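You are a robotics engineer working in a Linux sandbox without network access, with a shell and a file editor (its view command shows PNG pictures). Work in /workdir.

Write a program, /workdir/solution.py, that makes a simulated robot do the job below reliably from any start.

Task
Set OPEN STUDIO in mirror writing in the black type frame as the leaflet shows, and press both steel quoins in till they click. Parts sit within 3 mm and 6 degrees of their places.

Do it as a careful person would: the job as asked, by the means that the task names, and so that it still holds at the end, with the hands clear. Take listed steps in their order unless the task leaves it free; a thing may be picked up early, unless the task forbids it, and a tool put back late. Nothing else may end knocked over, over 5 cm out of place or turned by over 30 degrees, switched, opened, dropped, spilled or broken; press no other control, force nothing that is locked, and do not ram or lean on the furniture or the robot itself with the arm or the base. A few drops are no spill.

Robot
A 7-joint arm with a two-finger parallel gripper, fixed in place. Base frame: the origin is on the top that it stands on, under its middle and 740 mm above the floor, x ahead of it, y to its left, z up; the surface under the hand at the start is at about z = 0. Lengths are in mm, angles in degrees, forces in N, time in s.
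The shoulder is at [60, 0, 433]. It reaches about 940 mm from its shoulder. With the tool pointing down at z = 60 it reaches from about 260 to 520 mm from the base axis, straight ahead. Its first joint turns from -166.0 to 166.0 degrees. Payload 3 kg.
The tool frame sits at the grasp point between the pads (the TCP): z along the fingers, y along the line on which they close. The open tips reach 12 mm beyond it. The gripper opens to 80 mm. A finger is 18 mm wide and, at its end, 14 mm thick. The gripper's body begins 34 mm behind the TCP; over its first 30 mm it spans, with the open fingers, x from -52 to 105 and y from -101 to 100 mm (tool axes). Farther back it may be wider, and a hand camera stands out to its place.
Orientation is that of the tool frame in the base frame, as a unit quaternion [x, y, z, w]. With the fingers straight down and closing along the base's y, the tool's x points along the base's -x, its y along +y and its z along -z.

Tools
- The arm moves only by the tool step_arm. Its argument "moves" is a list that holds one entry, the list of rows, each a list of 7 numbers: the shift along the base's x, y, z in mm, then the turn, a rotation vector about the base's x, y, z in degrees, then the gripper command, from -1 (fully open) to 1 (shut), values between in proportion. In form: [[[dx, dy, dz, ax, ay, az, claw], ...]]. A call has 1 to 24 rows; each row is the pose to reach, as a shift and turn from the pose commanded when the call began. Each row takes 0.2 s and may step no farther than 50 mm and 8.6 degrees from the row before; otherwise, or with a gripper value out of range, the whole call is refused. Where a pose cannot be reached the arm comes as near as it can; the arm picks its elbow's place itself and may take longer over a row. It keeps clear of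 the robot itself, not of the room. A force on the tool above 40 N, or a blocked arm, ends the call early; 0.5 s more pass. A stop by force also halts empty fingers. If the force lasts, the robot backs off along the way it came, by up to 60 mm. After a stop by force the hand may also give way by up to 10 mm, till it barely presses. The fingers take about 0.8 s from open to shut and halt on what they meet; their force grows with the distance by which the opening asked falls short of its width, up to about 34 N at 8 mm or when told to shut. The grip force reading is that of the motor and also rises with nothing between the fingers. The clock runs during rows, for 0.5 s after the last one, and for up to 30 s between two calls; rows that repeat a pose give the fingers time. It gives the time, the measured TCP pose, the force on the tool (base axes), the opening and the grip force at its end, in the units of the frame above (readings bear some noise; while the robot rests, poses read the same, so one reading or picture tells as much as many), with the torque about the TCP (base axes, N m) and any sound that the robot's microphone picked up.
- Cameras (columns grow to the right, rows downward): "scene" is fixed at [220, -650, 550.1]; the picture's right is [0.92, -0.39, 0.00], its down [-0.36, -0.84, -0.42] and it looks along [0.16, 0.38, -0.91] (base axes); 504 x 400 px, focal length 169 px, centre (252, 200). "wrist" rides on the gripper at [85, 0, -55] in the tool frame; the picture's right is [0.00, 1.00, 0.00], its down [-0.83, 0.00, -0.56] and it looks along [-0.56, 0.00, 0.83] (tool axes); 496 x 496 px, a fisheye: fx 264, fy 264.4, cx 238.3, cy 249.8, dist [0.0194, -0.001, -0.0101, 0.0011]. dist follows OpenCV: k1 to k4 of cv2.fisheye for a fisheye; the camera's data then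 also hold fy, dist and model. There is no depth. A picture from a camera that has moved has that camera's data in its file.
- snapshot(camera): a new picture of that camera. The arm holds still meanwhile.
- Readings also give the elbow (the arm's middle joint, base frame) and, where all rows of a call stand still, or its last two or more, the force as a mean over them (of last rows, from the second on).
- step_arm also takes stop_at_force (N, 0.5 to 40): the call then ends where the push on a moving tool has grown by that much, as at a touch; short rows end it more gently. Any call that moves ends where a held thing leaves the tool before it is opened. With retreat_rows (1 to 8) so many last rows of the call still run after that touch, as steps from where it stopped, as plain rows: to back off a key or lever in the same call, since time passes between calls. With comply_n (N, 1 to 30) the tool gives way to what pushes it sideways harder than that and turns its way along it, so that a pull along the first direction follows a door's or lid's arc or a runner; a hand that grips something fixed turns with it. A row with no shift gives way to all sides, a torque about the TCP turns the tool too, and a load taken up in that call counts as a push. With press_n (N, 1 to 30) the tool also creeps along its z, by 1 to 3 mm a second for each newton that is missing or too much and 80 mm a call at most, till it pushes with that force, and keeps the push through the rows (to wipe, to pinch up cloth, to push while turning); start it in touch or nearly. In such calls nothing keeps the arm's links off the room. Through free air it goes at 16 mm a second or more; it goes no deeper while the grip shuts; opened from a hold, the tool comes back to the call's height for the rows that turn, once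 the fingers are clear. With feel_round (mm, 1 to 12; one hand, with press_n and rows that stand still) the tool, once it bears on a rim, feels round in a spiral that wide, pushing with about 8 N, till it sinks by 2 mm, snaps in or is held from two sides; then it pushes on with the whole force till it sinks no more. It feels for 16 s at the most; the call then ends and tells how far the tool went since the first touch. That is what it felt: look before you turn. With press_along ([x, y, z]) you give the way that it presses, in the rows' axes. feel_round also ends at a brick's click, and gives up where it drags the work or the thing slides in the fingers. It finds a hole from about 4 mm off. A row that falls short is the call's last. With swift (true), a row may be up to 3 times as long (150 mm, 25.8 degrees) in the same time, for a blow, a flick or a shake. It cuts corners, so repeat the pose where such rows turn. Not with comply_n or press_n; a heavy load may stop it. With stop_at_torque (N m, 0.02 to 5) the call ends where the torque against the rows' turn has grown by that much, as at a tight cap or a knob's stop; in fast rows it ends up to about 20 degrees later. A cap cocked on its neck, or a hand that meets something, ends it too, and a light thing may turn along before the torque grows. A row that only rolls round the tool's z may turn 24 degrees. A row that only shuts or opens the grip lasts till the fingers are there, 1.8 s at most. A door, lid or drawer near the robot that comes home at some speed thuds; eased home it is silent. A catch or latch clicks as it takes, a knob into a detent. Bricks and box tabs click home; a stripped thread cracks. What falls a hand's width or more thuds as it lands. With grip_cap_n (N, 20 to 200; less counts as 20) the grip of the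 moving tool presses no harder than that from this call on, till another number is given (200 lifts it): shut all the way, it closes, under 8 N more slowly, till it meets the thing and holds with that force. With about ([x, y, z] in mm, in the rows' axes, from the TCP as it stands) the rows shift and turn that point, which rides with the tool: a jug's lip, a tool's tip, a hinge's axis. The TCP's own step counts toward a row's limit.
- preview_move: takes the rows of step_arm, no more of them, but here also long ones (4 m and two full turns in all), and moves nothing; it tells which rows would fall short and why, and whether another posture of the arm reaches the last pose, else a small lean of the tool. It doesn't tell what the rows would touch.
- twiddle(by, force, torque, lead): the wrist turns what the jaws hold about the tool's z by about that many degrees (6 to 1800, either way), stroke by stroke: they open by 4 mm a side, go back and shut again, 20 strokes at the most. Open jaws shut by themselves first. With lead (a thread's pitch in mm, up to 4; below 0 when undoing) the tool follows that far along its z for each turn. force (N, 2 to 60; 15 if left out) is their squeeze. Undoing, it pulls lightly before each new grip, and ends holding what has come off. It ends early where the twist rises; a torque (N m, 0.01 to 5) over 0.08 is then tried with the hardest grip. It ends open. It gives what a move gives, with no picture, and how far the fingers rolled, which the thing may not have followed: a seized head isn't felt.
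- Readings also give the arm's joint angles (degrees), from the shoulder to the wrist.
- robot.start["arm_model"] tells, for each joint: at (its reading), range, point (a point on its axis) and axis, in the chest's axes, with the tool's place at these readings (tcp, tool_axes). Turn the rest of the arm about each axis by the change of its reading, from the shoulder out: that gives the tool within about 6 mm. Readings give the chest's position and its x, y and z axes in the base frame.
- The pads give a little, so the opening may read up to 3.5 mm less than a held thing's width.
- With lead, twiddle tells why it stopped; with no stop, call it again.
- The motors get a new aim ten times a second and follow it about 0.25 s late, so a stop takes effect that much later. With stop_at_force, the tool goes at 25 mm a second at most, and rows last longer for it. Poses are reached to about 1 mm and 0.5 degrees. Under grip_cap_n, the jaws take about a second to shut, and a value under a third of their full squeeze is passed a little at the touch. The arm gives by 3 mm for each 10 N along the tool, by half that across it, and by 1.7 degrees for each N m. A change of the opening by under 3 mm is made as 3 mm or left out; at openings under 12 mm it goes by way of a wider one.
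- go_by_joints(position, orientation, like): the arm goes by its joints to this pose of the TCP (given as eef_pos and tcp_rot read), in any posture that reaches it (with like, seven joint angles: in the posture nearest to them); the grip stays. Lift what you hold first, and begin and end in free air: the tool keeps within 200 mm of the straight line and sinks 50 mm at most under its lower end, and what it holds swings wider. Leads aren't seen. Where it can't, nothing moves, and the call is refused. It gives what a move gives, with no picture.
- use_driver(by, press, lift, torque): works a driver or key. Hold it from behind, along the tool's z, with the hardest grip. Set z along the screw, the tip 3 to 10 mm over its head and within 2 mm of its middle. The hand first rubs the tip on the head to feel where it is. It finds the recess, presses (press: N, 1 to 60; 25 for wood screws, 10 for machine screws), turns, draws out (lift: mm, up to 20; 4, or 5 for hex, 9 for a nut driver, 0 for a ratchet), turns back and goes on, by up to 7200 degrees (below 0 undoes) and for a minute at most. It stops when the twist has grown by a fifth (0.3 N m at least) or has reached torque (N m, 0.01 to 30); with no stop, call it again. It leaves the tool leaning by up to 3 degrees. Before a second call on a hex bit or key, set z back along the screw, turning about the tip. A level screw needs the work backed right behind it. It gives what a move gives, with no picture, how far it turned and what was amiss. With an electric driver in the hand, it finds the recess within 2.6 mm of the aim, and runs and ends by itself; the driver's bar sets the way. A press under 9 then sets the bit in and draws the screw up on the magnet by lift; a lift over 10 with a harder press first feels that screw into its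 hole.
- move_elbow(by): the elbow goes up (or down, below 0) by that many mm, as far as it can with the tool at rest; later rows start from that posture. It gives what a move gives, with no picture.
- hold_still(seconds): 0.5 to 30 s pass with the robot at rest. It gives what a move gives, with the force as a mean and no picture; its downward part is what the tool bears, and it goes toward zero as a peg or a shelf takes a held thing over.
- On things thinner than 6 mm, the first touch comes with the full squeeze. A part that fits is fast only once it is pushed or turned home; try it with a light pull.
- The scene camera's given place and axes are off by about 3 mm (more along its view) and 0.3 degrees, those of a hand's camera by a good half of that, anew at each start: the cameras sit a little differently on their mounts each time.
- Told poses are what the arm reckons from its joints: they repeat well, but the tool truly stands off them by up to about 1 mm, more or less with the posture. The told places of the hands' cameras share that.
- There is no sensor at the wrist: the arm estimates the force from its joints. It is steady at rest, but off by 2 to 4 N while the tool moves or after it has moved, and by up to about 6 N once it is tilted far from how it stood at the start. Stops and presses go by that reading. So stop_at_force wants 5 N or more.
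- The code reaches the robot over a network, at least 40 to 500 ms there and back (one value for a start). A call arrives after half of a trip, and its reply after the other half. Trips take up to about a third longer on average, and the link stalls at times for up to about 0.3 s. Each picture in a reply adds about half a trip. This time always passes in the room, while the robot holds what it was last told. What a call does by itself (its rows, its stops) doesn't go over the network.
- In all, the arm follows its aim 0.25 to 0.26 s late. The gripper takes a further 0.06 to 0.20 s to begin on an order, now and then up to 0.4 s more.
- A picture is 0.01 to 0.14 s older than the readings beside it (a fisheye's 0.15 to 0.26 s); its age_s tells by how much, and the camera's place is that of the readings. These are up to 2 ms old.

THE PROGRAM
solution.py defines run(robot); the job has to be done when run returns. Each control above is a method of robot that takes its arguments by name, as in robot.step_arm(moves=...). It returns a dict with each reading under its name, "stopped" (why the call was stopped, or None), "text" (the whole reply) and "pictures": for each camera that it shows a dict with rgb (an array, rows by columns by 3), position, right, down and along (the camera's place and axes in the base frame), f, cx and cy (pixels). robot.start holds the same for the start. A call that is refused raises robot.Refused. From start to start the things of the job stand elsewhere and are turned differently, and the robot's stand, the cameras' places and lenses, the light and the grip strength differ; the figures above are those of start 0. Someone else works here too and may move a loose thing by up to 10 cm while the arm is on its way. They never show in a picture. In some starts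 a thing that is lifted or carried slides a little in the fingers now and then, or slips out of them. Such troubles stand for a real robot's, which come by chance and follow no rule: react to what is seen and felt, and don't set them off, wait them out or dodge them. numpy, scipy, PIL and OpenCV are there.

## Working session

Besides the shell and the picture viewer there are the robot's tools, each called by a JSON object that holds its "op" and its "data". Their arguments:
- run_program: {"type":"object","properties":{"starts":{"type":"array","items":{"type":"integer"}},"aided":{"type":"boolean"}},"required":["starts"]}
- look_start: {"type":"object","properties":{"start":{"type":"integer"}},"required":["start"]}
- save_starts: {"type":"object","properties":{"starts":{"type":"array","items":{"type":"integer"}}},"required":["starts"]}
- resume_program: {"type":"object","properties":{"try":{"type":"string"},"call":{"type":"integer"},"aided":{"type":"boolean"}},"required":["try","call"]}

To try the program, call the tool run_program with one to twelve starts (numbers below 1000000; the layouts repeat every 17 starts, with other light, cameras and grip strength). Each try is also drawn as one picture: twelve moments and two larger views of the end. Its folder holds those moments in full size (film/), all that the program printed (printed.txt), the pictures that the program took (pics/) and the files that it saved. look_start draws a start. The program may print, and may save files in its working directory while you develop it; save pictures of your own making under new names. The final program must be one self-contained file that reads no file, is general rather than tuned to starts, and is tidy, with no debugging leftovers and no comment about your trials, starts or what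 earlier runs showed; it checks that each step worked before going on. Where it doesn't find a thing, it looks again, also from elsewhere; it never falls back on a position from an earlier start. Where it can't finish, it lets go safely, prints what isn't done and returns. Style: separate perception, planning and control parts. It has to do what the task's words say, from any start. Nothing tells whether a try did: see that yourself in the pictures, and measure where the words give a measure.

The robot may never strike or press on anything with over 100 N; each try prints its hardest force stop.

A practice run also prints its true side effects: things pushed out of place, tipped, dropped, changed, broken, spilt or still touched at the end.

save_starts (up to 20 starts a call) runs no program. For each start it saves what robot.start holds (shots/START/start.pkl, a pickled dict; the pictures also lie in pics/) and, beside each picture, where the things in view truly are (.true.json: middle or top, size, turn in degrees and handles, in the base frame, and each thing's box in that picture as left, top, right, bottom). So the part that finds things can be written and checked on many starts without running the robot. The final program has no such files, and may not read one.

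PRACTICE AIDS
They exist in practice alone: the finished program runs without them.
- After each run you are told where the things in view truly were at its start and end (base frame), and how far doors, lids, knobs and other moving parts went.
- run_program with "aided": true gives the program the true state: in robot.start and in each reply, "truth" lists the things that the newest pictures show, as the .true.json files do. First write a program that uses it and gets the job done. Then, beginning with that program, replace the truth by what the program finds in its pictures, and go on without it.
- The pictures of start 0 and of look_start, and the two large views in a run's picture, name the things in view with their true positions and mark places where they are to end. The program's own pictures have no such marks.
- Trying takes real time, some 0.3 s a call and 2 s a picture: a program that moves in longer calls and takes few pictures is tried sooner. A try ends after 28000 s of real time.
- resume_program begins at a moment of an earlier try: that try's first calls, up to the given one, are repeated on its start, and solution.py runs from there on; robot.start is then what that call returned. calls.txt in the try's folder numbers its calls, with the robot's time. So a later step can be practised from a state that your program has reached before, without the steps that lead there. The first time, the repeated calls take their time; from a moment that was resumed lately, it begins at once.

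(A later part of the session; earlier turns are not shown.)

```bash
cd /workdir && ls -la . src dev runs && cat src/a_geometry.py
```

```text
.:
total 40
drwxr-xr-x  9 agent agent 4096 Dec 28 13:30 .
drwxr-xr-x 22 root  root  4096 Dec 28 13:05 ..
drwxr-xr-x  2 agent agent 4096 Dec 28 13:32 dev
drwxr-xr-x  2 agent agent 4096 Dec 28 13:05 pics
drwxr-xr-x  7 agent agent 4096 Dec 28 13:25 runs
drwxr-xr-x 19 agent agent 4096 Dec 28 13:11 shots
-rw-r--r--  1 agent agent 1912 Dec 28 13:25 solution.py
drwxr-xr-x  2 agent agent 4096 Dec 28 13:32 src
drwxr-xr-x  3 agent agent 4096 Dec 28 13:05 start0
drwxr-xr-x  2 agent agent 4096 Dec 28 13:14 v

dev:
total 39076
drwxr-xr-x 2 agent agent     4096 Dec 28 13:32 .
drwxr-xr-x 9 agent agent     4096 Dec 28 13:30 ..
-rw-r--r-- 1 agent agent      544 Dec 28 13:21 cal0.npy
-rw-r--r-- 1 agent agent     1822 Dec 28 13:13 cam.py
-rw-r--r-- 1 agent agent 39937773 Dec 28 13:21 gl.pkl
-rw-r--r-- 1 agent agent     3554 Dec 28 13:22 glyphs.pkl
-rw-r--r-- 1 agent agent      908 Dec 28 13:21 m1.py
-rw-r--r-- 1 agent agent     3414 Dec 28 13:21 m2.py
-rw-r--r-- 1 agent agent     2831 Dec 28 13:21 m3.py
-rw-r--r-- 1 agent agent     4361 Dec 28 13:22 m4.py
-rw-r--r-- 1 agent agent      828 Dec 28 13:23 m5.py
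-rw-r--r-- 1 agent agent      333 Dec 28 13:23 m6.py
-rw-r--r-- 1 agent agent     2285 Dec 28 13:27 m7.py
-rw-r--r-- 1 agent agent     1638 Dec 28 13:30 m8.py
-rw-r--r-- 1 agent agent     1677 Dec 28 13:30 m9.py
-rw-r--r-- 1 agent agent     1856 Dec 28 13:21 meas.py
-rw-r--r-- 1 agent agent      949 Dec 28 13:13 mv.py
-rw-r--r-- 1 agent agent     1877 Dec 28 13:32 t1.py

runs:
total 28
drwxr-xr-x 7 agent agent 4096 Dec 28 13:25 .
drwxr-xr-x 9 agent agent 4096 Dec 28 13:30 ..
drwxr-xr-x 3 agent agent 4096 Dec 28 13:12 002_start1
drwxr-xr-x 4 agent agent 4096 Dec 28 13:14 003_start0
drwxr-xr-x 4 agent agent 4096 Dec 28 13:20 004_start0
drwxr-xr-x 4 agent agent 4096 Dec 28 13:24 005_start13
drwxr-xr-x 4 agent agent 4096 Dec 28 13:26 006_start13

src:
total 40
drwxr-xr-x 2 agent agent  4096 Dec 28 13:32 .
drwxr-xr-x 9 agent agent  4096 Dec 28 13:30 ..
-rw-r--r-- 1 agent agent  9845 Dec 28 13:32 a_geometry.py
-rw-r--r-- 1 agent agent 18512 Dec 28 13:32 b_perception.py
"""Set OPEN STUDIO in mirror writing in the type frame and lock it with two quoins.

Lengths are in mm, angles in degrees, poses are 4 x 4 matrices. A part's own axes stand on
the middle of its underside: x to the right of the upright letter, y to its head, z up.
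The frame's axes lie the same way, with the quoin side at -y.
"""
from dataclasses import dataclass
from itertools import product

import cv2
import numpy as np
from scipy.spatial.transform import Rotation


# ======================================================================================
# Geometry
# ======================================================================================

def make_pose(position=(0, 0, 0), yaw=0.0):
    """An upright pose."""
    c, s = np.cos(np.radians(yaw)), np.sin(np.radians(yaw))
    pose = np.eye(4)
    pose[:2, :2] = [[c, -s], [s, c]]
    pose[:3, 3] = position
    return pose


def turned(rotvec, position=(0, 0, 0)):
    """The pose with this rotation vector and position."""
    pose = np.eye(4)
    pose[:3, :3] = Rotation.from_rotvec(rotvec, degrees=True).as_matrix()
    pose[:3, 3] = position
    return pose


def inverse(pose):
    return np.linalg.inv(pose)


def apply(pose, points):
    return np.asarray(points, float) @ pose[:3, :3].T + pose[:3, 3]


def raised(pose, by):
    return make_pose((0, 0, by)) @ pose


def yaw_of(pose):
    return np.degrees(np.arctan2(pose[1, 0], pose[0, 0]))


def wrap(angle, period=360.0):
    return (angle + period / 2) % period - period / 2


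def rotvec_of(matrix):
    return Rotation.from_matrix(matrix[..., :3, :3]).as_rotvec(degrees=True)


def distance(a, b):
    """The level distance between two poses."""
    return float(np.hypot(*(a[:2, 3] - b[:2, 3])))


def unit(vectors):
    return vectors / np.maximum(np.linalg.norm(vectors, axis=-1, keepdims=True), 1e-12)


class Boxes:
    """A set of oriented boxes."""

    def __init__(self, centre=(), axes=(), half=()):
        self.centre = np.reshape(centre, (-1, 3)).astype(float)
        self.axes = np.reshape(axes, (-1, 3, 3)).astype(float)
        self.half = np.reshape(half, (-1, 3)).astype(float)

    @classmethod
    def spanning(cls, *spans):
        """Boxes from (x0, x1, y0, y1, z0, z1) spans."""
        spans = np.reshape(spans, (-1, 3, 2))
        return cls(spans.mean(2), [np.eye(3)] * len(spans), np.ptp(spans, axis=2) / 2)

    def __add__(self, other):
        return Boxes(np.vstack([self.centre, other.centre]),
                     np.vstack([self.axes, other.axes]), np.vstack([self.half, other.half]))

    def at(self, poses):
        """These boxes moved to one pose, or a copy of them at each of several poses."""
        poses = np.reshape(poses, (-1, 1, 4, 4))
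        centre = (poses[..., :3, :3] @ self.centre[..., None])[..., 0] + poses[..., :3, 3]
        return Boxes(centre, poses[..., :3, :3] @ self.axes, np.tile(self.half, (len(poses), 1)))

    def grown(self, margin):
        return Boxes(self.centre, self.axes, self.half + margin)

    def overlaps(self, other):
        """For each box, whether it overlaps any of the other boxes (separating axes)."""
        spans = [np.einsum("nij,nj->ni", abs(b.axes), b.half) for b in (self, other)]
        offset = other.centre[None] - self.centre[:, None]
        i, j = np.nonzero((abs(offset) < spans[0][:, None] + spans[1][None]).all(2))
        a, b = self.axes[i].transpose(0, 2, 1), other.axes[j].transpose(0, 2, 1)
        tests = np.concatenate([a, b, np.cross(a[:, :, None], b[:, None]).reshape(-1, 9, 3)], 1)
        extent = (abs(tests @ self.axes[i]) @ self.half[i, :, None]
                  + abs(tests @ other.axes[j]) @ other.half[j, :, None])
        apart = (abs(tests @ offset[i, j, :, None]) > extent + 1e-6).any((1, 2))
        hit = np.zeros(len(self.centre), bool)
        hit[i[~apart]] = True
        return hit

    def hide(self, eye, points):
        """For each point, whether a box lies between the eye and it."""
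        hidden = np.zeros(len(points), bool)
        for centre, axes, half in zip(self.centre, self.axes, self.half):
            start, way = (eye - centre) @ axes, (points - eye) @ axes
            way[abs(way) < 1e-9] = 1e-9
            ends = (-half - start) / way, (half - start) / way
            enter, leave = np.minimum(*ends).max(1), np.maximum(*ends).min(1)
            hidden |= (enter < leave) & (enter < 1) & (leave > 0)
        return hidden


# ======================================================================================
# The things of the job
# ======================================================================================

BLOCK_DEPTH, BODY_HEIGHT, TYPE_HEIGHT = 42.0, 20.0, 23.0

# Width of each type block and the outline of its raised face (clockwise; holes the other way).
TYPE = {
    "leaf": (22.5, ["0,18 2.5,16.7 5.2,13.4 7.5,8.6 8.6,3.6 8.7,0 8.6,-3.6 7.5,-8.6 5.2,-13.4 "
                    "2.5,-16.7 0,-18 -2.5,-16.7 -5.2,-13.4 -7.5,-8.6 -8.6,-3.6 -8.7,0 -8.6,3.6 "
                    "-7.5,8.6 -5.2,13.4 -2.5,16.7"]),
    "O": (32.0, ["0,19 4.6,18.6 8.8,17.5 12.2,15.2 14.2,11.7 14.5,7 14.5,-7 14.2,-11.7 "
                 "12.2,-15.2 8.8,-17.5 4.6,-18.6 0,-19 -4.6,-18.6 -8.8,-17.5 -12.2,-15.2 "
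                 "-14.2,-11.7 -14.5,-7 -14.5,7 -14.2,11.7 -12.2,15.2 -8.8,17.5 -4.6,18.6",
                 "-2.2,11.3 -2.75,9 -2.75,-9 -2.2,-11.3 0,-12.1 2.2,-11.3 2.75,-9 2.75,9 "
                 "2.2,11.3 0,12.1"]),
    "P": (26.1, ["11.6,19 11.6,-19 2.2,-19 2.2,-4 -3,-4 -6.9,-3.1 -9.7,-0.8 -11.2,2.9 -11.6,8.1 "
                 "-11,12.8 -9.2,16.3 -6.3,18.2 -2.5,19",
                 "2.2,11.9 -0.2,11.9 -1.6,10.6 -1.7,7.7 -1.4,4.5 -0.1,3.2 2.2,3.1"]),
    "E": (21.0, ["-8.4,19 9,19 9,-19 -9,-19 -9,-11.5 0.1,-11.5 0.1,-2.9 -8.1,-2.9 -8.1,4.2 "
                 "0.1,4.2 0.1,11.5 -8.4,11.5"]),
    "N": (34.1, ["-15.5,19 -3.4,19 -3,2.5 2.5,19 15.5,19 15.5,-19 3.2,-19 3.1,-1.9 -3.2,-19 "
                 "-15.5,-19"]),
    "S": (27.5, ["-11.9,8 -11.4,12.2 -9.8,15.6 -6.7,17.8 -2.7,18.8 2,19 6.8,18 10.1,15.8 "
                 "11.9,12.4 12.3,8.3 10.7,4.4 7.5,1.3 2.6,-2.1 -0.9,-5.1 -2.3,-7.8 -2.2,-10.5 "
                 "0,-12.1 2.2,-11.2 2.5,-7.9 2.4,-4.8 12.3,-4.8 12.3,-10.3 11,-14.5 8.3,-17.2 "
                 "4.2,-18.6 -1,-19 -5.7,-18.4 -9.4,-16.4 -11.5,-12.6 -12.3,-7.3 -11.6,-3.9 "
                 "-9.1,-0.3 -4.3,3.5 -0.2,6.4 2.3,9 2.5,11.2 0.3,12.2 -1.6,11 -2,8"]),
    "T": (24.0, ["-10.5,19 10.5,19 10.5,11.6 4.8,11.6 4.8,-19 -4.8,-19 -4.8,11.6 -10.5,11.6"]),
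    "U": (29.0, ["-12.9,19 -2.6,19 -2.6,-9.3 -2.1,-11.3 0,-12.1 2.1,-11.3 2.6,-9.3 2.6,19 "
                 "12.9,19 12.9,-8.6 12.3,-12.7 10,-16.3 5.9,-18.4 0,-19 -5.9,-18.4 -10,-16.3 "
                 "-12.3,-12.7 -12.9,-8.6"]),
    "D": (30.5, ["13.7,19 13.7,-19 -3,-19 -7.7,-18.2 -11.4,-16.1 -13.5,-12.2 -13.7,-6.7 "
                 "-13.7,6.7 -13.5,12.2 -11.4,16.1 -7.7,18.2 -3,19",
                 "2.5,12.2 -0.8,12.1 -2.2,11.3 -2.5,9.1 -2.5,-9.1 -2.2,-11.3 -0.8,-12.1 "
                 "2.5,-12.2"]),
    "I": (14.0, ["-3.9,19 3.9,19 3.9,-19 -3.9,-19"]),
}
NARROW, WIDE, QUOIN = "narrow spacer", "wide spacer", "quoin"
SIZE = {kind: np.array([width, BLOCK_DEPTH, TYPE_HEIGHT]) for kind, (width, _) in TYPE.items()}
SIZE.update({NARROW: np.array([158, 12, 16.3]), WIDE: np.array([158, 16, 16.3]),
             QUOIN: np.array([45.6, 23.7, 18])})
REVERSIBLE = {"leaf", "O", "I", NARROW, WIDE, QUOIN}   # the same after half a turn

# The leaflet's two lines, each from right to left, and the spacer that follows each.
LINES = [(["leaf", "O", "P", "E", "N", "leaf"], NARROW), (["S", "T", "U", "D", "I", "O"], WIDE)]

FRAME_OUTER, FRAME_INNER = np.array([93.0, 81.7]), np.array([80.0, 68.75])   # half sizes
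RAIL_TOP, BED = 17.0, 3.0
LABEL = (-30.3, 30.3, -80.1, -71.7)
QUOIN_X, RIB_END = 38.8, -50.5
TRAY_HALF, TRAY_FLOOR, TRAY_RIM = np.array([130.0, 126.0]), 5.3, 10.0

# The leaflet stands on its lower edge, which is its x axis, and leans back along y.
LEAFLET_SLOPE, LEAFLET_HALF, LEAFLET_LENGTH = 60.0, 211.0, 308.0
LEAFLET_PRINTS = [[(-135.5, 93.2), (-57.5, 79.2), (-71.9, 16.6), (-151.1, 30.8)],
                  [(59.4, 85.5), (137.7, 85.5), (137.7, 17.0), (59.6, 17.0)]]

SHOULDER = np.array([60.0, 0.0, 433.0])
FINGER_TIP, FINGER_THICKNESS, FULL_OPENING = 12.0, 14.0, 80.0
CAMERA_OFFSET = np.array([85.0, 0.0, -55.0])
PALM = Boxes.spanning((-20, 20, -102, 102, -135, -34), (-44, 44, -44, 44, -250, -85),
                      (-52, 0, -20, 20, -105, -39))
CAMERA_BODY = Boxes.spanning((66, 108, -17, 17, -100, -46), (20, 70, -10, 10, -120, -72))
STAND = Boxes.spanning((-195, 148, -131, 214, 70, 100), (-90, 135, -95, 95, 100, 500),
                       (-200, -120, 130, 210, 100, 1200), (-125, 125, -125, 125, 0, 70))


def finger_boxes(opening):
    """Both fingers in the tool's axes."""
    spans = []
    for side in (-1, 1):
        for half, inner, outer, back, front in ((9, 0, FINGER_THICKNESS, -6, FINGER_TIP),
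                                                (10, 5, 20, -14, -6), (10.5, 8, 27, -34, -14)):
            spans.append((-half, half, side * (opening / 2 + inner), side * (opening / 2 + outer),
                          back, front))
    return Boxes.spanning(*spans)


def solid(kind):
    """The box around a part, in its own axes."""
    x, y, z = SIZE[kind]
    return Boxes.spanning((-x / 2, x / 2, -y / 2, y / 2, 0, z))


def walls(outer, inner, floor, top):
    """The floor and the four walls of a flat case."""
    (a, b), (c, d) = outer, inner
    return Boxes.spanning((-a, a, -b, b, 0, floor), (-a, -c, -b, b, 0, top), (c, a, -b, b, 0, top),
                          (-a, a, -b, -d, 0, top), (-a, a, d, b, 0, top))


FRAME_BODY = walls(FRAME_OUTER, FRAME_INNER, BED, RAIL_TOP)
TRAY_BODY = walls(TRAY_HALF, TRAY_HALF - 4, TRAY_FLOOR, TRAY_RIM)
LEAFLET_FACE = turned((LEAFLET_SLOPE, 0, 0))
```

```bash
cd /workdir && cat src/b_perception.py
```

```text
# ======================================================================================
# Perception: pictures, edge models and pose fitting
# ======================================================================================

class View:
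    """A picture with its camera. `mount` corrects the told camera pose (shift, turn)."""

    def __init__(self, picture, mount=np.zeros(6), hand=Boxes()):
        self.picture, self.hand = picture, hand
        self.rgb = picture["rgb"].astype(np.float32)
        told = np.eye(4)
        told[:3, :3] = np.column_stack([picture[k] for k in ("right", "down", "along")])
        told[:3, 3] = picture["position"]
        self.pose = told @ turned(mount[3:], mount[:3])
        self.eye = self.pose[:3, 3]
        self.fisheye = picture.get("model") == "fisheye"

    def project(self, points):
        x, y, z = np.moveaxis((points - self.eye) @ self.pose[:3, :3], -1, 0)
        lens = self.picture
        if self.fisheye:
            radius = np.hypot(x, y) + 1e-9
            angle = np.arctan2(radius, z)
            scale = angle * np.polyval([*lens["dist"][::-1], 1], angle ** 2) / radius
        else:
            scale = 1 / np.maximum(z, 1e-6)
        return np.stack([lens["cx"] + lens["f"] * x * scale,
                         lens["cy"] + lens.get("fy", lens["f"]) * y * scale], -1)

    def shows(self, points, hiders=Boxes()):
        """For each point, whether it lies in the picture and nothing hides it."""
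        height, width = self.rgb.shape[:2]
        u, v = self.project(points).T
        inside = (u > 4) & (u < width - 5) & (v > 4) & (v < height - 5)
        if self.fisheye:
            inside &= np.hypot(u - self.picture["cx"], v - self.picture["cy"]) < 0.55 * width
        inside[inside] = ~(self.hand + hiders).hide(self.eye, points[inside])
        return inside

    def colours(self, pixels):
        """The colours at an array of pixels (rows by columns by 2)."""
        pixels = np.clip(pixels, -10, 2000).astype(np.float32)
        return np.maximum(cv2.remap(self.rgb, pixels, None, cv2.INTER_CUBIC), 0)

    def from_above(self, centre, half, step):
        """A square of a level plane as seen from above (rows along y), and where it is seen."""
        line = np.arange(-round(half / step), round(half / step) + 1) * step
        x, y = np.meshgrid(centre[0] + line, centre[1] + line)
        points = np.dstack([x, y, np.full_like(x, centre[2])])
        seen = self.shows(points.reshape(-1, 3)).reshape(x.shape)
        return self.colours(self.project(points)), seen, points


@dataclass
class Edges:
    """Points on edges, their direction, the outward way, and +1 where outside is lighter,
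    -1 where it is darker, 0 where it may be either."""
    points: np.ndarray
    along: np.ndarray
    outward: np.ndarray
    polarity: np.ndarray

    @classmethod
    def line(cls, start, end, outward, polarity=0, step=1.5):
        start, end = np.array(start, float), np.array(end, float)
        length = np.linalg.norm(end - start)
        trim = min(1.0, length / 4) if length > 6 else length / 4
        share = np.linspace(trim, length - trim, max(2, round(length / step))) / length
        n = len(share)
        return cls(start + share[:, None] * (end - start), np.tile(unit(end - start), (n, 1)),
                   np.tile(np.array(outward, float), (n, 1)), np.full(n, polarity))

    @classmethod
    def polygon(cls, corners, z, polarity=0, step=1.5):
        """The sides of a level polygon with clockwise corners."""
        corners = np.array(corners, float)
        return cls.join([cls.line((*a, z), (*b, z), unit(np.array([a[1] - b[1], b[0] - a[0], 0])),
                                  polarity, step)
                         for a, b in zip(corners, np.roll(corners, -1, 0))])

    @classmethod
    def rectangle(cls, span, z, polarity=0, step=1.5):
        x0, x1, y0, y1 = span
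        return cls.polygon([(x0, y1), (x1, y1), (x1, y0), (x0, y0)], z, polarity, step)

    @classmethod
    def join(cls, sets):
        return cls(*[np.concatenate(field) for field in zip(*[vars(e).values() for e in sets])])

    def where(self, keep):
        return Edges(*[field[keep] for field in vars(self).values()])

    def facing(self, eye):
        return np.sum(self.outward * (eye - self.points), 1) > 0

    def at(self, pose):
        turn = pose[:3, :3].T
        return Edges(apply(pose, self.points), self.along @ turn, self.outward @ turn,
                     self.polarity)


def box_edges(size, eye, creases, step=1.5):
    """The outline of a box as seen from the eye, and the creases between its faces if asked."""
    half, middle, axes = np.array(size) / 2, np.array([0, 0, size[2] / 2]), np.eye(3)
    lines = []
    for k, s, t in product(range(3), (-1, 1), (-1, 1)):
        a, b = s * axes[(k + 1) % 3], t * axes[(k + 2) % 3]
        centre = middle + (a + b) * half
        lit = [n @ unit(eye - centre) > 0.04 for n in (a, b)]
        if any(lit) and (creases or not all(lit)):
            lines.append(Edges.line(centre - axes[k] * half, centre + axes[k] * half,
                                    b if lit[0] else a, 0, step))
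    return Edges.join(lines)


class Glyph:
    """The raised face of a type block."""
    SCALE, SPAN = 10, 60

    def __init__(self, outlines):
        polygons = [np.array([p.split(",") for p in text.split()], float) for text in outlines]
        self.rim = Edges.join([Edges.polygon(p, TYPE_HEIGHT, 1, 1.2) for p in polygons])
        self.mask = np.zeros((self.SCALE * self.SPAN,) * 2, np.uint8)
        cv2.fillPoly(self.mask, [self.cells(p) for p in polygons], 1)

    def cells(self, points):
        cells = np.round((points[..., :2] + self.SPAN / 2) * self.SCALE)
        return np.clip(cells, 0, self.SCALE * self.SPAN - 1).astype(np.int32)

    def covers(self, points):
        cells = self.cells(points)
        return self.mask[cells[..., 1], cells[..., 0]] > 0

    def shades(self, points, eye):
        """Whether the line of sight through each point passes through the relief."""
        sight = (eye - points) / np.maximum(eye[2] - points[:, 2:], 1)
        return np.any([self.covers(points + sight * (z - points[:, 2:]))
                       for z in np.linspace(BODY_HEIGHT, TYPE_HEIGHT, 4)], 0)

    def edges(self, eye):
        """The border of the inked patch: the relief's foot on the near side, else its top."""
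        rim = self.rim.at(np.eye(4))
        rim.points[rim.facing(eye), 2] = BODY_HEIGHT + 0.2
        return rim.where(~self.shades(rim.points + rim.outward, eye))


GLYPHS = {kind: Glyph(outlines) for kind, (_, outlines) in TYPE.items()}


def part_shape(kind, held=False):
    """A function that gives the edges of a part for an eye in the part's own axes."""
    x, y, z = SIZE[kind]

    def block(eye):
        glyph = GLYPHS[kind]
        if not held:
            return glyph.edges(eye)
        body = box_edges((x, y, BODY_HEIGHT), eye, creases=False)
        plain = ~glyph.shades(body.points - 1.5 * body.outward, eye)
        return Edges.join([glyph.edges(eye), body.where(plain)])

    def spacer(eye):
        return box_edges((x, y, z), eye, creases=True, step=2.5)

    def quoin(eye):
        core = [Edges.line((-x / 2 + 2, 3.1 * s, z), (x / 2 - 2, 3.1 * s, z), (0, s, 0), 1)
                for s in (-1, 1) if s * eye[1] > -25]
        top = Edges.rectangle((-x / 2, x / 2, -y / 2, y / 2), z - 0.3)
        return Edges.join([*core, top.where(abs(top.points[:, 1]) > 4)])

    return block if kind in TYPE else quoin if kind == QUOIN else spacer


def frame_shape(eye):
    (a, b), (c, d) = FRAME_OUTER, FRAME_INNER
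    outer = Edges.rectangle((-a, a, -b, b), RAIL_TOP, 1, 3)
    inner = Edges.rectangle((-c, c, -d, d), RAIL_TOP - 1.5, -1, 5)
    return Edges.join([outer.where(~outer.facing(eye)), inner.where(inner.facing(eye)),
                       Edges.rectangle(LABEL, RAIL_TOP, -1)])


def tray_shape(eye):
    a, b = TRAY_HALF
    rim = Edges.rectangle((-a, a, -b, b), TRAY_RIM, 1, 6)
    rim.points[rim.facing(eye), 2] = 0
    return rim


def leaflet_shape(eye):
    return Edges.join([Edges.polygon(p, 0, 1, 3) for p in LEAFLET_PRINTS]).at(LEAFLET_FACE)


def find_edges(view, edges, reach):
    """Search across each edge, `reach` pixels either way. Gives the normals in the picture,
    how far along them the edges were found, and their contrast (0 where there is none)."""
    pixels = view.project(edges.points)
    along = unit(view.project(edges.points + 0.1 * edges.along) - pixels)
    normal = along[:, ::-1] * (-1, 1)
    outward = view.project(edges.points + 0.1 * edges.outward) - pixels
    normal *= np.where(np.sum(normal * outward, 1) < 0, -1, 1)[:, None]
    steps = np.arange(-round(2 * reach) - 3, round(2 * reach) + 4) / 2
    across = pixels[:, None] + steps[:, None] * normal[:, None]
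    profile = np.mean([view.colours(across + k * along[:, None]) for k in (-1, 0, 1)], 0)
    slope, steps = profile[:, 4:] - profile[:, :-4], steps[2:-2]
    polarity = edges.polarity[:, None]
    score = np.where(polarity == 0, np.sqrt(np.mean(slope ** 2, 2)), polarity * slope.mean(2))
    before, middle, after = score[:, :-2], score[:, 1:-1], score[:, 2:]
    peaks = np.where((middle >= before) & (middle >= after), np.maximum(middle, 0), 0)
    best = np.argmax(np.sqrt(peaks) * (1 - 0.4 * (steps[1:-1] / reach) ** 2), 1)
    a, b, c, peak = (field[np.arange(len(best)), best] for field in (before, middle, after, peaks))
    offset = steps[best + 1] + np.clip(0.25 * (a - c) / np.minimum(a - 2 * b + c, -1e-6), -0.5, 0.5)
    return normal, offset, peak


@dataclass
class Evidence:
    """Edge offsets in pixels, their weights, and their slopes by a shift and a turn of the
    thing and of the camera, each in its own axes."""
    offset: np.ndarray
    weight: np.ndarray
    by_pose: np.ndarray
    by_camera: np.ndarray
    seen: float


def gather_evidence(view, shape, pose, hiders, reach):
    edges = shape(apply(inverse(pose), view.eye))
    total = len(edges.points)
    edges = edges.where(view.shows(apply(pose, edges.points), hiders))
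    if len(edges.points) < 8:
        return None
    placed = edges.at(pose)
    normal, offset, contrast = find_edges(view, placed, reach)
    pixels = view.project(placed.points)
    slope = np.column_stack([np.sum(normal * (view.project(placed.points + 0.1 * axis) - pixels), 1)
                             for axis in np.eye(3)]) / 0.1

    def slopes(frame):
        local = slope @ frame[:3, :3]
        return np.hstack([local, np.radians(np.cross(apply(inverse(frame), placed.points), local))])

    return Evidence(offset, np.clip((contrast - 6) / 20, 0, 1), slopes(pose), -slopes(view.pose),
                    len(offset) / total)


def robust_step(slopes, offset, weight, pull, sigma, scale):
    """The least squares step on the offsets, with outliers weighed down and with a prior
    that asks for the step `pull`, give or take `sigma`."""
    step = np.zeros(slopes.shape[1])
    for widen in (3, 2, 1, 1, 1):
        trust = weight / (1 + ((offset - slopes @ step) / (scale * widen)) ** 2) ** 2
        weighted = slopes.T * trust
        step = np.linalg.solve(weighted @ slopes + np.diag(sigma ** -2.0),
                               weighted @ offset + pull / sigma ** 2)
    return step


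# How far a pose may be from its first guess, by its own x, y, z and the turns about them.
RESTING = np.array([5, 5, 0.3, 0.03, 0.03, 8])
ON_TABLE = np.array([10, 10, 0.05, 0.01, 0.01, 5])


@dataclass
class Fit:
    pose: np.ndarray
    support: float   # the share of the edges in view that the picture bears out
    seen: float      # the share of the edges that is in view


def fit_pose(view, shape, guess, sigma=RESTING, hiders=Boxes(), reaches=(6, 4, 2.5, 1.5, 1.5)):
    """Move a shape from a first guess until its edges lie on the picture's."""
    pose = guess
    for reach in reaches:
        found = gather_evidence(view, shape, pose, hiders, reach)
        if found is None:
            return Fit(guess, 0.0, 0.0)
        back = inverse(pose) @ guess
        pull = np.r_[back[:3, 3], rotvec_of(back)]
        step = robust_step(found.by_pose, found.offset, found.weight, pull, sigma, 0.5 * reach)
        pose = pose @ turned(step[3:], step[:3])
    agrees = abs(found.offset - found.by_pose @ step) < 0.8
    return Fit(pose, float(np.mean(agrees * np.minimum(1, 3 * found.weight))), found.seen)


def calibrate_mount(views, frame):
    """The hand camera's error on its mount, from views of the frame from several sides.
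    Gives that correction, the frame's pose and the least support among the views."""
    mount = np.zeros(6)
    sigma = np.array([10, 10, 0.05, 0.01, 0.01, 5, 3, 3, 3, 0.25, 0.25, 0.25])
    for reach in (8, 5, 3, 2, 1.5, 1.5):
        found = [gather_evidence(View(v.picture, mount, v.hand), frame_shape, frame, Boxes(), reach)
                 for v in views]
        if any(f is None for f in found):
            return mount, frame, 0.0
        pull = np.r_[0, 0, -frame[2, 3], 0, 0, 0, -mount]
        step = robust_step(np.vstack([np.hstack([f.by_pose, f.by_camera]) for f in found]),
                           np.concatenate([f.offset for f in found]),
                           np.concatenate([f.weight for f in found]), pull, sigma, 0.5 * reach)
        frame = frame @ make_pose(step[:3], step[5])
        mount = mount + step[6:]
    return mount, frame, min(np.mean((abs(f.offset) < 0.8) & (f.weight > 0.2)) for f in found)


# ======================================================================================
# Perception: finding things without a first guess
# ======================================================================================

def tones(rgb):
    """Logarithmic lightness, redness and yellowness."""
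    red, green, blue = np.moveaxis(np.log(rgb + 4), -1, 0)
    return green, red - green, green - blue


def ramp(values, low, high):
    return np.clip((values - low) / (high - low), 0, 1)


def stencil(paint, half, step, yaw):
    """A square template: `paint` gives its values from points in the turned thing's axes."""
    line = np.arange(-round(half / step), round(half / step) + 1) * step
    x, y = np.meshgrid(line, line)
    return paint(np.dstack([x, y]) @ make_pose(yaw=yaw)[:2, :2]).astype(np.float32)


def band(points, half, inner, outer):
    """Even weights, adding up to 1, on a band between two offsets of a rectangle."""
    beyond = (abs(points) - half).max(-1)
    inside = (beyond > inner) & (beyond <= outer)
    return inside / inside.sum()


def best_matches(image, points, paint, half, yaws, count, apart):
    """The poses, with their scores, at which a turned template answers most to an image."""
    step = points[0, 1, 0] - points[0, 0, 0]
    answers = np.array([cv2.filter2D(image.astype(np.float32), -1, stencil(paint, half, step, yaw),
                                     borderType=cv2.BORDER_CONSTANT) for yaw in yaws])
    score, matches = answers.max(0), []
    for _ in range(count):
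        cell = np.unravel_index(np.argmax(score), score.shape)
        yaw = yaws[np.argmax(answers[:, cell[0], cell[1]])]
        matches.append((make_pose((*points[cell][:2], 0), yaw), float(score[cell])))
        score[np.linalg.norm(points - points[cell], axis=2) < apart] = -np.inf
    return matches


def find_trays(view):
    """The two red-brown trays, left and right as seen from the robot, or None."""
    rgb, seen, points = view.from_above((*SHOULDER[:2], TRAY_RIM), 1050, 6)
    _, red, yellow = tones(cv2.GaussianBlur(rgb, (0, 0), 1))
    wood = np.where(seen, ramp(red, 0.14, 0.27) * (yellow < 0.6), 0.3)
    half = TRAY_HALF.mean()
    matches = best_matches(wood, points, lambda p: band(p, half, -half, 0) - band(p, half, 0, 28),
                           225, np.arange(0, 90, 5), 5, 200)
    pairs = []
    for (left, a), (right, b) in product(matches, matches):
        line = right[:2, 3] - left[:2, 3]
        yaw = np.degrees(np.arctan2(line[1], line[0]))
        turns = [wrap(yaw_of(tray) - yaw, 90) for tray in (left, right)]
        robot = apply(inverse(make_pose(left[:3, 3], yaw)), SHOULDER)
        if 440 < np.hypot(*line) < 660 and robot[1] < 0 and max(map(abs, turns)) < 20:
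            pairs.append((min(a, b), [make_pose(tray[:3, 3], yaw + turn)
                                      for tray, turn in zip((left, right), turns)]))
    score, trays = max(pairs, key=lambda pair: pair[0], default=(0, None))
    return trays if score > 0.3 else None


def between(trays):
    """The pose midway between the trays, with x to the right one."""
    left, right = (tray[:3, 3] for tray in trays)
    return make_pose((left + right) / 2, np.degrees(np.arctan2(*(right - left)[1::-1])))


def find_leaflet(view, trays):
    """The leaflet behind the trays, by the two dark prints at its foot."""
    edges = leaflet_shape(None)
    sides = np.array([edges.points + k * edges.outward for k in (3, -3)])
    guesses = np.array([between(trays) @ make_pose((x, y, 0), yaw) for x, y, yaw in
                        product(range(-80, 21, 4), range(120, 191, 4), range(-6, 7, 2))])
    points = (np.einsum("gij,spj->gspi", guesses[:, :3, :3], sides)
              + guesses[:, None, None, :3, 3])
    light = tones(view.colours(view.project(points).reshape(len(guesses), -1, 2)))[0]
    outside, inside = np.moveaxis(light.reshape(len(guesses), 2, -1), 1, 0)
    best = guesses[np.argmax(np.clip(outside - inside, -1, 1).mean(1))]
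    return fit_pose(view, leaflet_shape, best, ON_TABLE)


def find_frame(view, around, hiders=Boxes()):
    """The black frame, the right way round by its label."""
    rgb, seen, points = view.from_above((*around[:2], RAIL_TOP), 330, 3)
    light, red, _ = tones(rgb)
    dark = ramp(np.percentile(light[seen], 70) - light, 0.1, 0.7) * ramp(red, 0.45, 0.2)
    matches = best_matches(np.where(seen, dark, 0.3), points,
                           lambda p: band(p, FRAME_OUTER, -13, 0) - band(p, FRAME_OUTER, 3, 15),
                           145, np.arange(0, 180, 3), 1, 0)
    guesses = [matches[0][0] @ make_pose(yaw=yaw) for yaw in (0, 180)]
    fits = [fit_pose(view, frame_shape, guess, ON_TABLE, hiders) for guess in guesses]
    x0, x1, y0, y1 = LABEL
    label = np.array([[(x, (y0 + y1) / 2 + y, RAIL_TOP) for x in np.linspace(x0 + 2, x1 - 2, 15)]
                      for y in (-2, 2)])
    return max(fits, key=lambda f: f.support + np.mean(
        tones(view.colours(view.project(apply(f.pose, label))))[0]))
```

```bash
cd /workdir && cat dev/t1.py dev/mv.py dev/cam.py; cat solution.py; cat shots/0/pics/000_scene.true.json | head -c 6000
```

```text
import sys,time,pickle,json
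exec(open('../src/a_geometry.py').read()+open('../src/b_perception.py').read())
np.set_printoptions(suppress=True,linewidth=200,precision=2)
def tool(eef,rot):
    T=np.eye(4);T[:3,:3]=Rotation.from_quat(rot).as_matrix();T[:3,3]=eef;return T
def hand(T,w): return (PALM+finger_boxes(w)).grown(2).at(T)
f=lambda M:'(%.0f,%.0f,%.0f)'%(*M[:2,3],yaw_of(M))
if __name__=='__main__':
  for s in range(17):
    d=pickle.load(open(f'../shots/{s}/start.pkl','rb'));T={}
    for c in('scene','wrist'):
        for t in json.load(open(f'../shots/{s}/pics/000_{c}.true.json'))['things']: T.setdefault(t['name'],t)
    t0=time.time();tr=find_trays(View(d['pictures']['scene']));t1=time.time()
    n=make_pose(T['letter n block']['centre'],T['letter n block']['yaw']+5);b=make_pose(T['narrow spacer bar']['centre'],T['narrow spacer bar']['yaw'])
    out=[s,None] if tr is None else [s,f(inverse(n)@tr[0]),f(inverse(b)@tr[1]),round(t1-t0,2)]
    v=View(d['pictures']['wrist'],hand=hand(tool(d['eef_pos'],d['tcp_rot']),80))
    if tr is not None:
        l=find_leaflet(v,tr);fr=find_frame(v,between(tr)[:3,3]); F=make_pose(T['type frame']['centre'],T['type frame']['yaw'])
        out+=['leaf',f(inverse(between(tr))@l.pose),round(l.support,2),round(l.seen,2),'frame',f(inverse(F)@fr.pose),round(fr.support,2),round(fr.seen,2),round(time.time()-t1,2)]
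    print(*out)
  L=pickle.load(open('../runs/004_start0/log.pkl','rb'))
  V=lambda i:View(L[i]['pic'],hand=hand(tool(L[i]['eef'],L[i]['rot']),80))
  for sub in(range(6,18),(8,9,14,15),(8,7,14,15),(8,6,14),(9,13,15),(6,7,14,15),(10,11,16,17)):
    m,F,s=calibrate_mount([V(i) for i in sub],make_pose((313,-454,0),-88))
    v0=View(L[6]['pic']);v1=View(L[6]['pic'],m);T=tool(L[6]['eef'],L[6]['rot'])
    print(sub,m,F[:3,3],round(yaw_of(F),2),round(s,2),'tcp shift',(inverse(T)@v1.pose@inverse(v0.pose)@T)[:3,3])
import numpy as np, pickle, json
from scipy.spatial.transform import Rotation as Rot
class Arm:
    def __init__(s,robot):
        s.r=robot; s.last=robot.start; s.p=np.array(s.last['eef_pos']); s.R=Rot.from_quat(s.last['tcp_rot']); s.g=-1
    def move(s,p,R=None,g=None,step=45,hold=0,**kw):
        R=s.R if R is None else R
        if g is not None: s.g=g
        p=np.array(p,float); d=p-s.p; w=(R*s.R.inv()).as_rotvec(degrees=True)
        n=max(1,int(np.ceil(max(np.linalg.norm(d)/step,np.linalg.norm(w)/8))))
        k=0
        while k<n:
            m=min(24-hold,n-k)
            rows=[[*(d*(i+1)/n),*(w*(i+1)/n),s.g] for i in range(m)]
            rows+= [rows[-1]]*hold
            s.last=s.r.step_arm(moves=[[[float(x) for x in r] for r in rows]],**kw); k+=m
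        s.p=p; s.R=R
        return s.last
def down(yaw,tilt=0):
    return Rot.from_euler('z',yaw,degrees=True)*Rot.from_euler('y',-tilt,degrees=True)*Rot.from_quat([0,1,0,0])
import numpy as np, cv2, pickle, json
from PIL import Image
def load(path):
    p=json.load(open(path.replace('.png','.json'))); p={k:(np.array(v) if isinstance(v,list) else v) for k,v in p.items()}
    p['rgb']=np.array(Image.open(path).convert('RGB')); return p
def proj(p,X):
    X=np.asarray(X,float); d=X-p['position']
    x=d@p['right'];y=d@p['down'];z=d@p['along']
    if p.get('model')=='fisheye':
        r=np.hypot(x,y)+1e-9; t=np.arctan2(r,z); k=p['dist']; t2=t*t
        td=t*(1+t2*(k[0]+t2*(k[1]+t2*(k[2]+t2*k[3]))))
        return np.stack([p['cx']+p['f']*td*x/r,p['cy']+p['fy']*td*y/r],-1)
    return np.stack([p['cx']+p['f']*x/z,p['cy']+p['f']*y/z],-1)
def ray(p,uv):
    uv=np.asarray(uv,float)
    if p.get('model')=='fisheye':
        a=(uv[...,0]-p['cx'])/p['f'];b=(uv[...,1]-p['cy'])/p['fy'];td=np.hypot(a,b)+1e-12;t=td.copy();k=p['dist']
        for _ in range(20):
            t2=t*t;t=td/(1+t2*(k[0]+t2*(k[1]+t2*(k[2]+t2*k[3]))))
        x=np.sin(t)*a/td;y=np.sin(t)*b/td;z=np.cos(t)
    else:
        x=(uv[...,0]-p['cx'])/p['f'];y=(uv[...,1]-p['cy'])/p['f'];z=np.ones_like(x)
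    d=x[...,None]*p['right']+y[...,None]*p['down']+z[...,None]*p['along']
    return d/np.linalg.norm(d,axis=-1,keepdims=True)
def onz(p,uv,z):
    d=ray(p,uv); return p['position']+d*((z-p['position'][2])/d[...,2])[...,None]
def tri(obs):
    A=np.zeros((3,3));b=np.zeros(3)
    for p,uv in obs:
        d=ray(p,np.array([uv]))[0];M=np.eye(3)-np.outer(d,d);A+=M;b+=M@p['position']
    return np.linalg.solve(A,b)
def plane(p,o,ex,ey,w,h,res,interp=cv2.INTER_CUBIC):
    u,v=np.meshgrid((np.arange(int(w/res))+.5)*res-w/2,(np.arange(int(h/res))+.5)*res-h/2)
    X=np.array(o)+u[...,None]*np.array(ex)+v[...,None]*np.array(ey)
    uv=proj(p,X).astype(np.float32)
    return cv2.remap(p['rgb'],uv[...,0],uv[...,1],interp)
import numpy as np, pickle, json
from scipy.spatial.transform import Rotation as Rot
class Arm:
    def __init__(s,robot):
        s.r=robot; s.last=robot.start; s.p=np.array(s.last['eef_pos']); s.R=Rot.from_quat(s.last['tcp_rot']); s.g=-1
    def move(s,p,R=None,g=None,step=45,hold=0,**kw):
        R=s.R if R is None else R
        if g is not None: s.g=g
        p=np.array(p,float); d=p-s.p; w=(R*s.R.inv()).as_rotvec(degrees=True)
        n=max(1,int(np.ceil(max(np.linalg.norm(d)/step,np.linalg.norm(w)/8))))
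        k=0
        while k<n:
            m=min(24-hold,n-k)
            rows=[[*(d*(i+1)/n),*(w*(i+1)/n),s.g] for i in range(m)]
            rows+= [rows[-1]]*hold
            s.last=s.r.step_arm(moves=[[[float(x) for x in r] for r in rows]],**kw); k+=m
        s.p=p; s.R=R
        return s.last
def down(yaw,tilt=0):
    return Rot.from_euler('z',yaw,degrees=True)*Rot.from_euler('y',-tilt,degrees=True)*Rot.from_quat([0,1,0,0])
import re
def run(robot):
    a=Arm(robot)
    a.move([400,100,350]);a.move([250,330,350],down(45));a.move([150,380,150],down(90))
    def prev(p0,p1,R):
        w=[*map(float,(R*a.R.inv()).as_rotvec(degrees=True))]
        t=robot.preview_move(moves=[[[*map(float,np.array(p0)-a.p),*w,-1],[*map(float,np.array(p1)-a.p),*w,-1]]])['text']
        m=re.search(r'row 2: .*?short by ([\d.]+)',t)
        return -1 if 'row 1' in t else (float(m.group(1)) if m else 0)
    for yaw in (90,270):
        if yaw==270: a.move(a.p,down(180));a.move(a.p,down(270))
        print('yaw',yaw)
        for z in (75,64,58,52,46,35,15,-5,-25,-50,-80):
            print('behind',70-z,100-z,[int(prev((148+s,360,z),(148+s,214,z),down(yaw))) for s in (-20,10,25,40,60,80,95,105)])
    print('ends')
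    a.move(a.p,down(180))
    for z in (64,58,46,25,5,-15,-35,-60):
        print('behind',70-z,100-z,[int(prev((148+s,360,z),(148+s,214,z),down(180))) for s in (-20,15,25,35,45,55)])
{"time_s": 0.0, "things": [{"name": "type frame", "centre": [311.0, -456.0, 9.0], "size": [186.0, 164.0, 17.0], "yaw": -89.0, "tilt": 0, "foot_top_z": [0.0, 17.0], "box": [224, 179, 289, 244]}, {"name": "leaf block", "centre": [321.0, -280.0, 17.0], "size": [22.0, 42.0, 23.0], "yaw": -90.0, "tilt": 0, "foot_top_z": [5.0, 28.0], "box": [233, 163, 246, 174]}, {"name": "letter o block", "centre": [321.0, -200.0, 17.0], "size": [32.0, 42.0, 23.0], "yaw": -91.0, "tilt": 0, "foot_top_z": [5.0, 28.0], "box": [226, 147, 239, 159]}, {"name": "letter p block", "centre": [241.0, -201.0, 17.0], "size": [26.0, 42.0, 23.0], "yaw": -94.0, "tilt": 0, "foot_top_z": [5.0, 28.0], "box": [207, 154, 219, 165]}, {"name": "letter e block", "centre": [401.0, -280.0, 17.0], "size": [21.0, 42.0, 23.0], "yaw": -86.0, "tilt": 0, "foot_top_z": [5.0, 28.0], "box": [253, 156, 265, 167]}, {"name": "letter n block", "centre": [401.0, -200.0, 17.0], "size": [34.0, 42.0, 23.0], "yaw": -95.0, "tilt": 0, "foot_top_z": [5.0, 28.0], "box": [244, 141, 257, 153]}, {"name": "leaf block", "centre": [230.0, -640.0, 17.0], "size": [22.0, 42.0, 23.0], "yaw": -90.0, "tilt": 0, "foot_top_z": [5.0, 28.0], "box": [246, 265, 263, 279]}, {"name": "letter s block", "centre": [241.0, -281.0, 17.0], "size": [28.0, 42.0, 23.0], "yaw": -86.0, "tilt": 0, "foot_top_z": [5.0, 28.0], "box": [213, 169, 226, 181]}, {"name": "letter t block", "centre": [321.0, -120.0, 17.0], "size": [24.0, 42.0, 23.0], "yaw": -94.0, "tilt": 0, "foot_top_z": [5.0, 28.0], "box": [220, 134, 231, 144]}, {"name": "letter u block", "centre": [105.0, -710.0, 12.0], "size": [29.0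, 42.0, 23.0], "yaw": 114.0, "tilt": 0, "foot_top_z": [0.0, 23.0], "box": [212, 307, 232, 331]}, {"name": "letter d block", "centre": [401.0, -120.0, 17.0], "size": [30.0, 42.0, 23.0], "yaw": -89.0, "tilt": 0, "foot_top_z": [5.0, 28.0], "box": [237, 128, 249, 139]}, {"name": "letter i block", "centre": [165.0, -210.0, 12.0], "size": [14.0, 42.0, 23.0], "yaw": 157.0, "tilt": 0, "foot_top_z": [0.0, 23.0], "box": [192, 162, 199, 174]}, {"name": "letter o block", "centre": [230.0, -760.0, 17.0], "size": [32.0, 42.0, 23.0], "yaw": -91.0, "tilt": 0, "foot_top_z": [5.0, 28.0], "box": [263, 307, 283, 329]}, {"name": "narrow spacer bar", "centre": [295.0, -705.0, 13.0], "size": [158.0, 12.0, 16.0], "yaw": -90.0, "tilt": 0, "foot_top_z": [5.0, 22.0], "box": [271, 258, 301, 317]}, {"name": "wide spacer bar", "centre": [345.0, -705.0, 13.0], "size": [158.0, 16.0, 16.0], "yaw": -90.0, "tilt": 0, "foot_top_z": [5.0, 22.0], "box": [284, 251, 318, 309]}, {"name": "spring quoin", "centre": [400.0, -650.0, 14.0], "size": [46.0, 24.0, 18.0], "yaw": -90.0, "tilt": 0, "foot_top_z": [5.0, 23.0], "box": [299, 243, 315, 261]}]}
```

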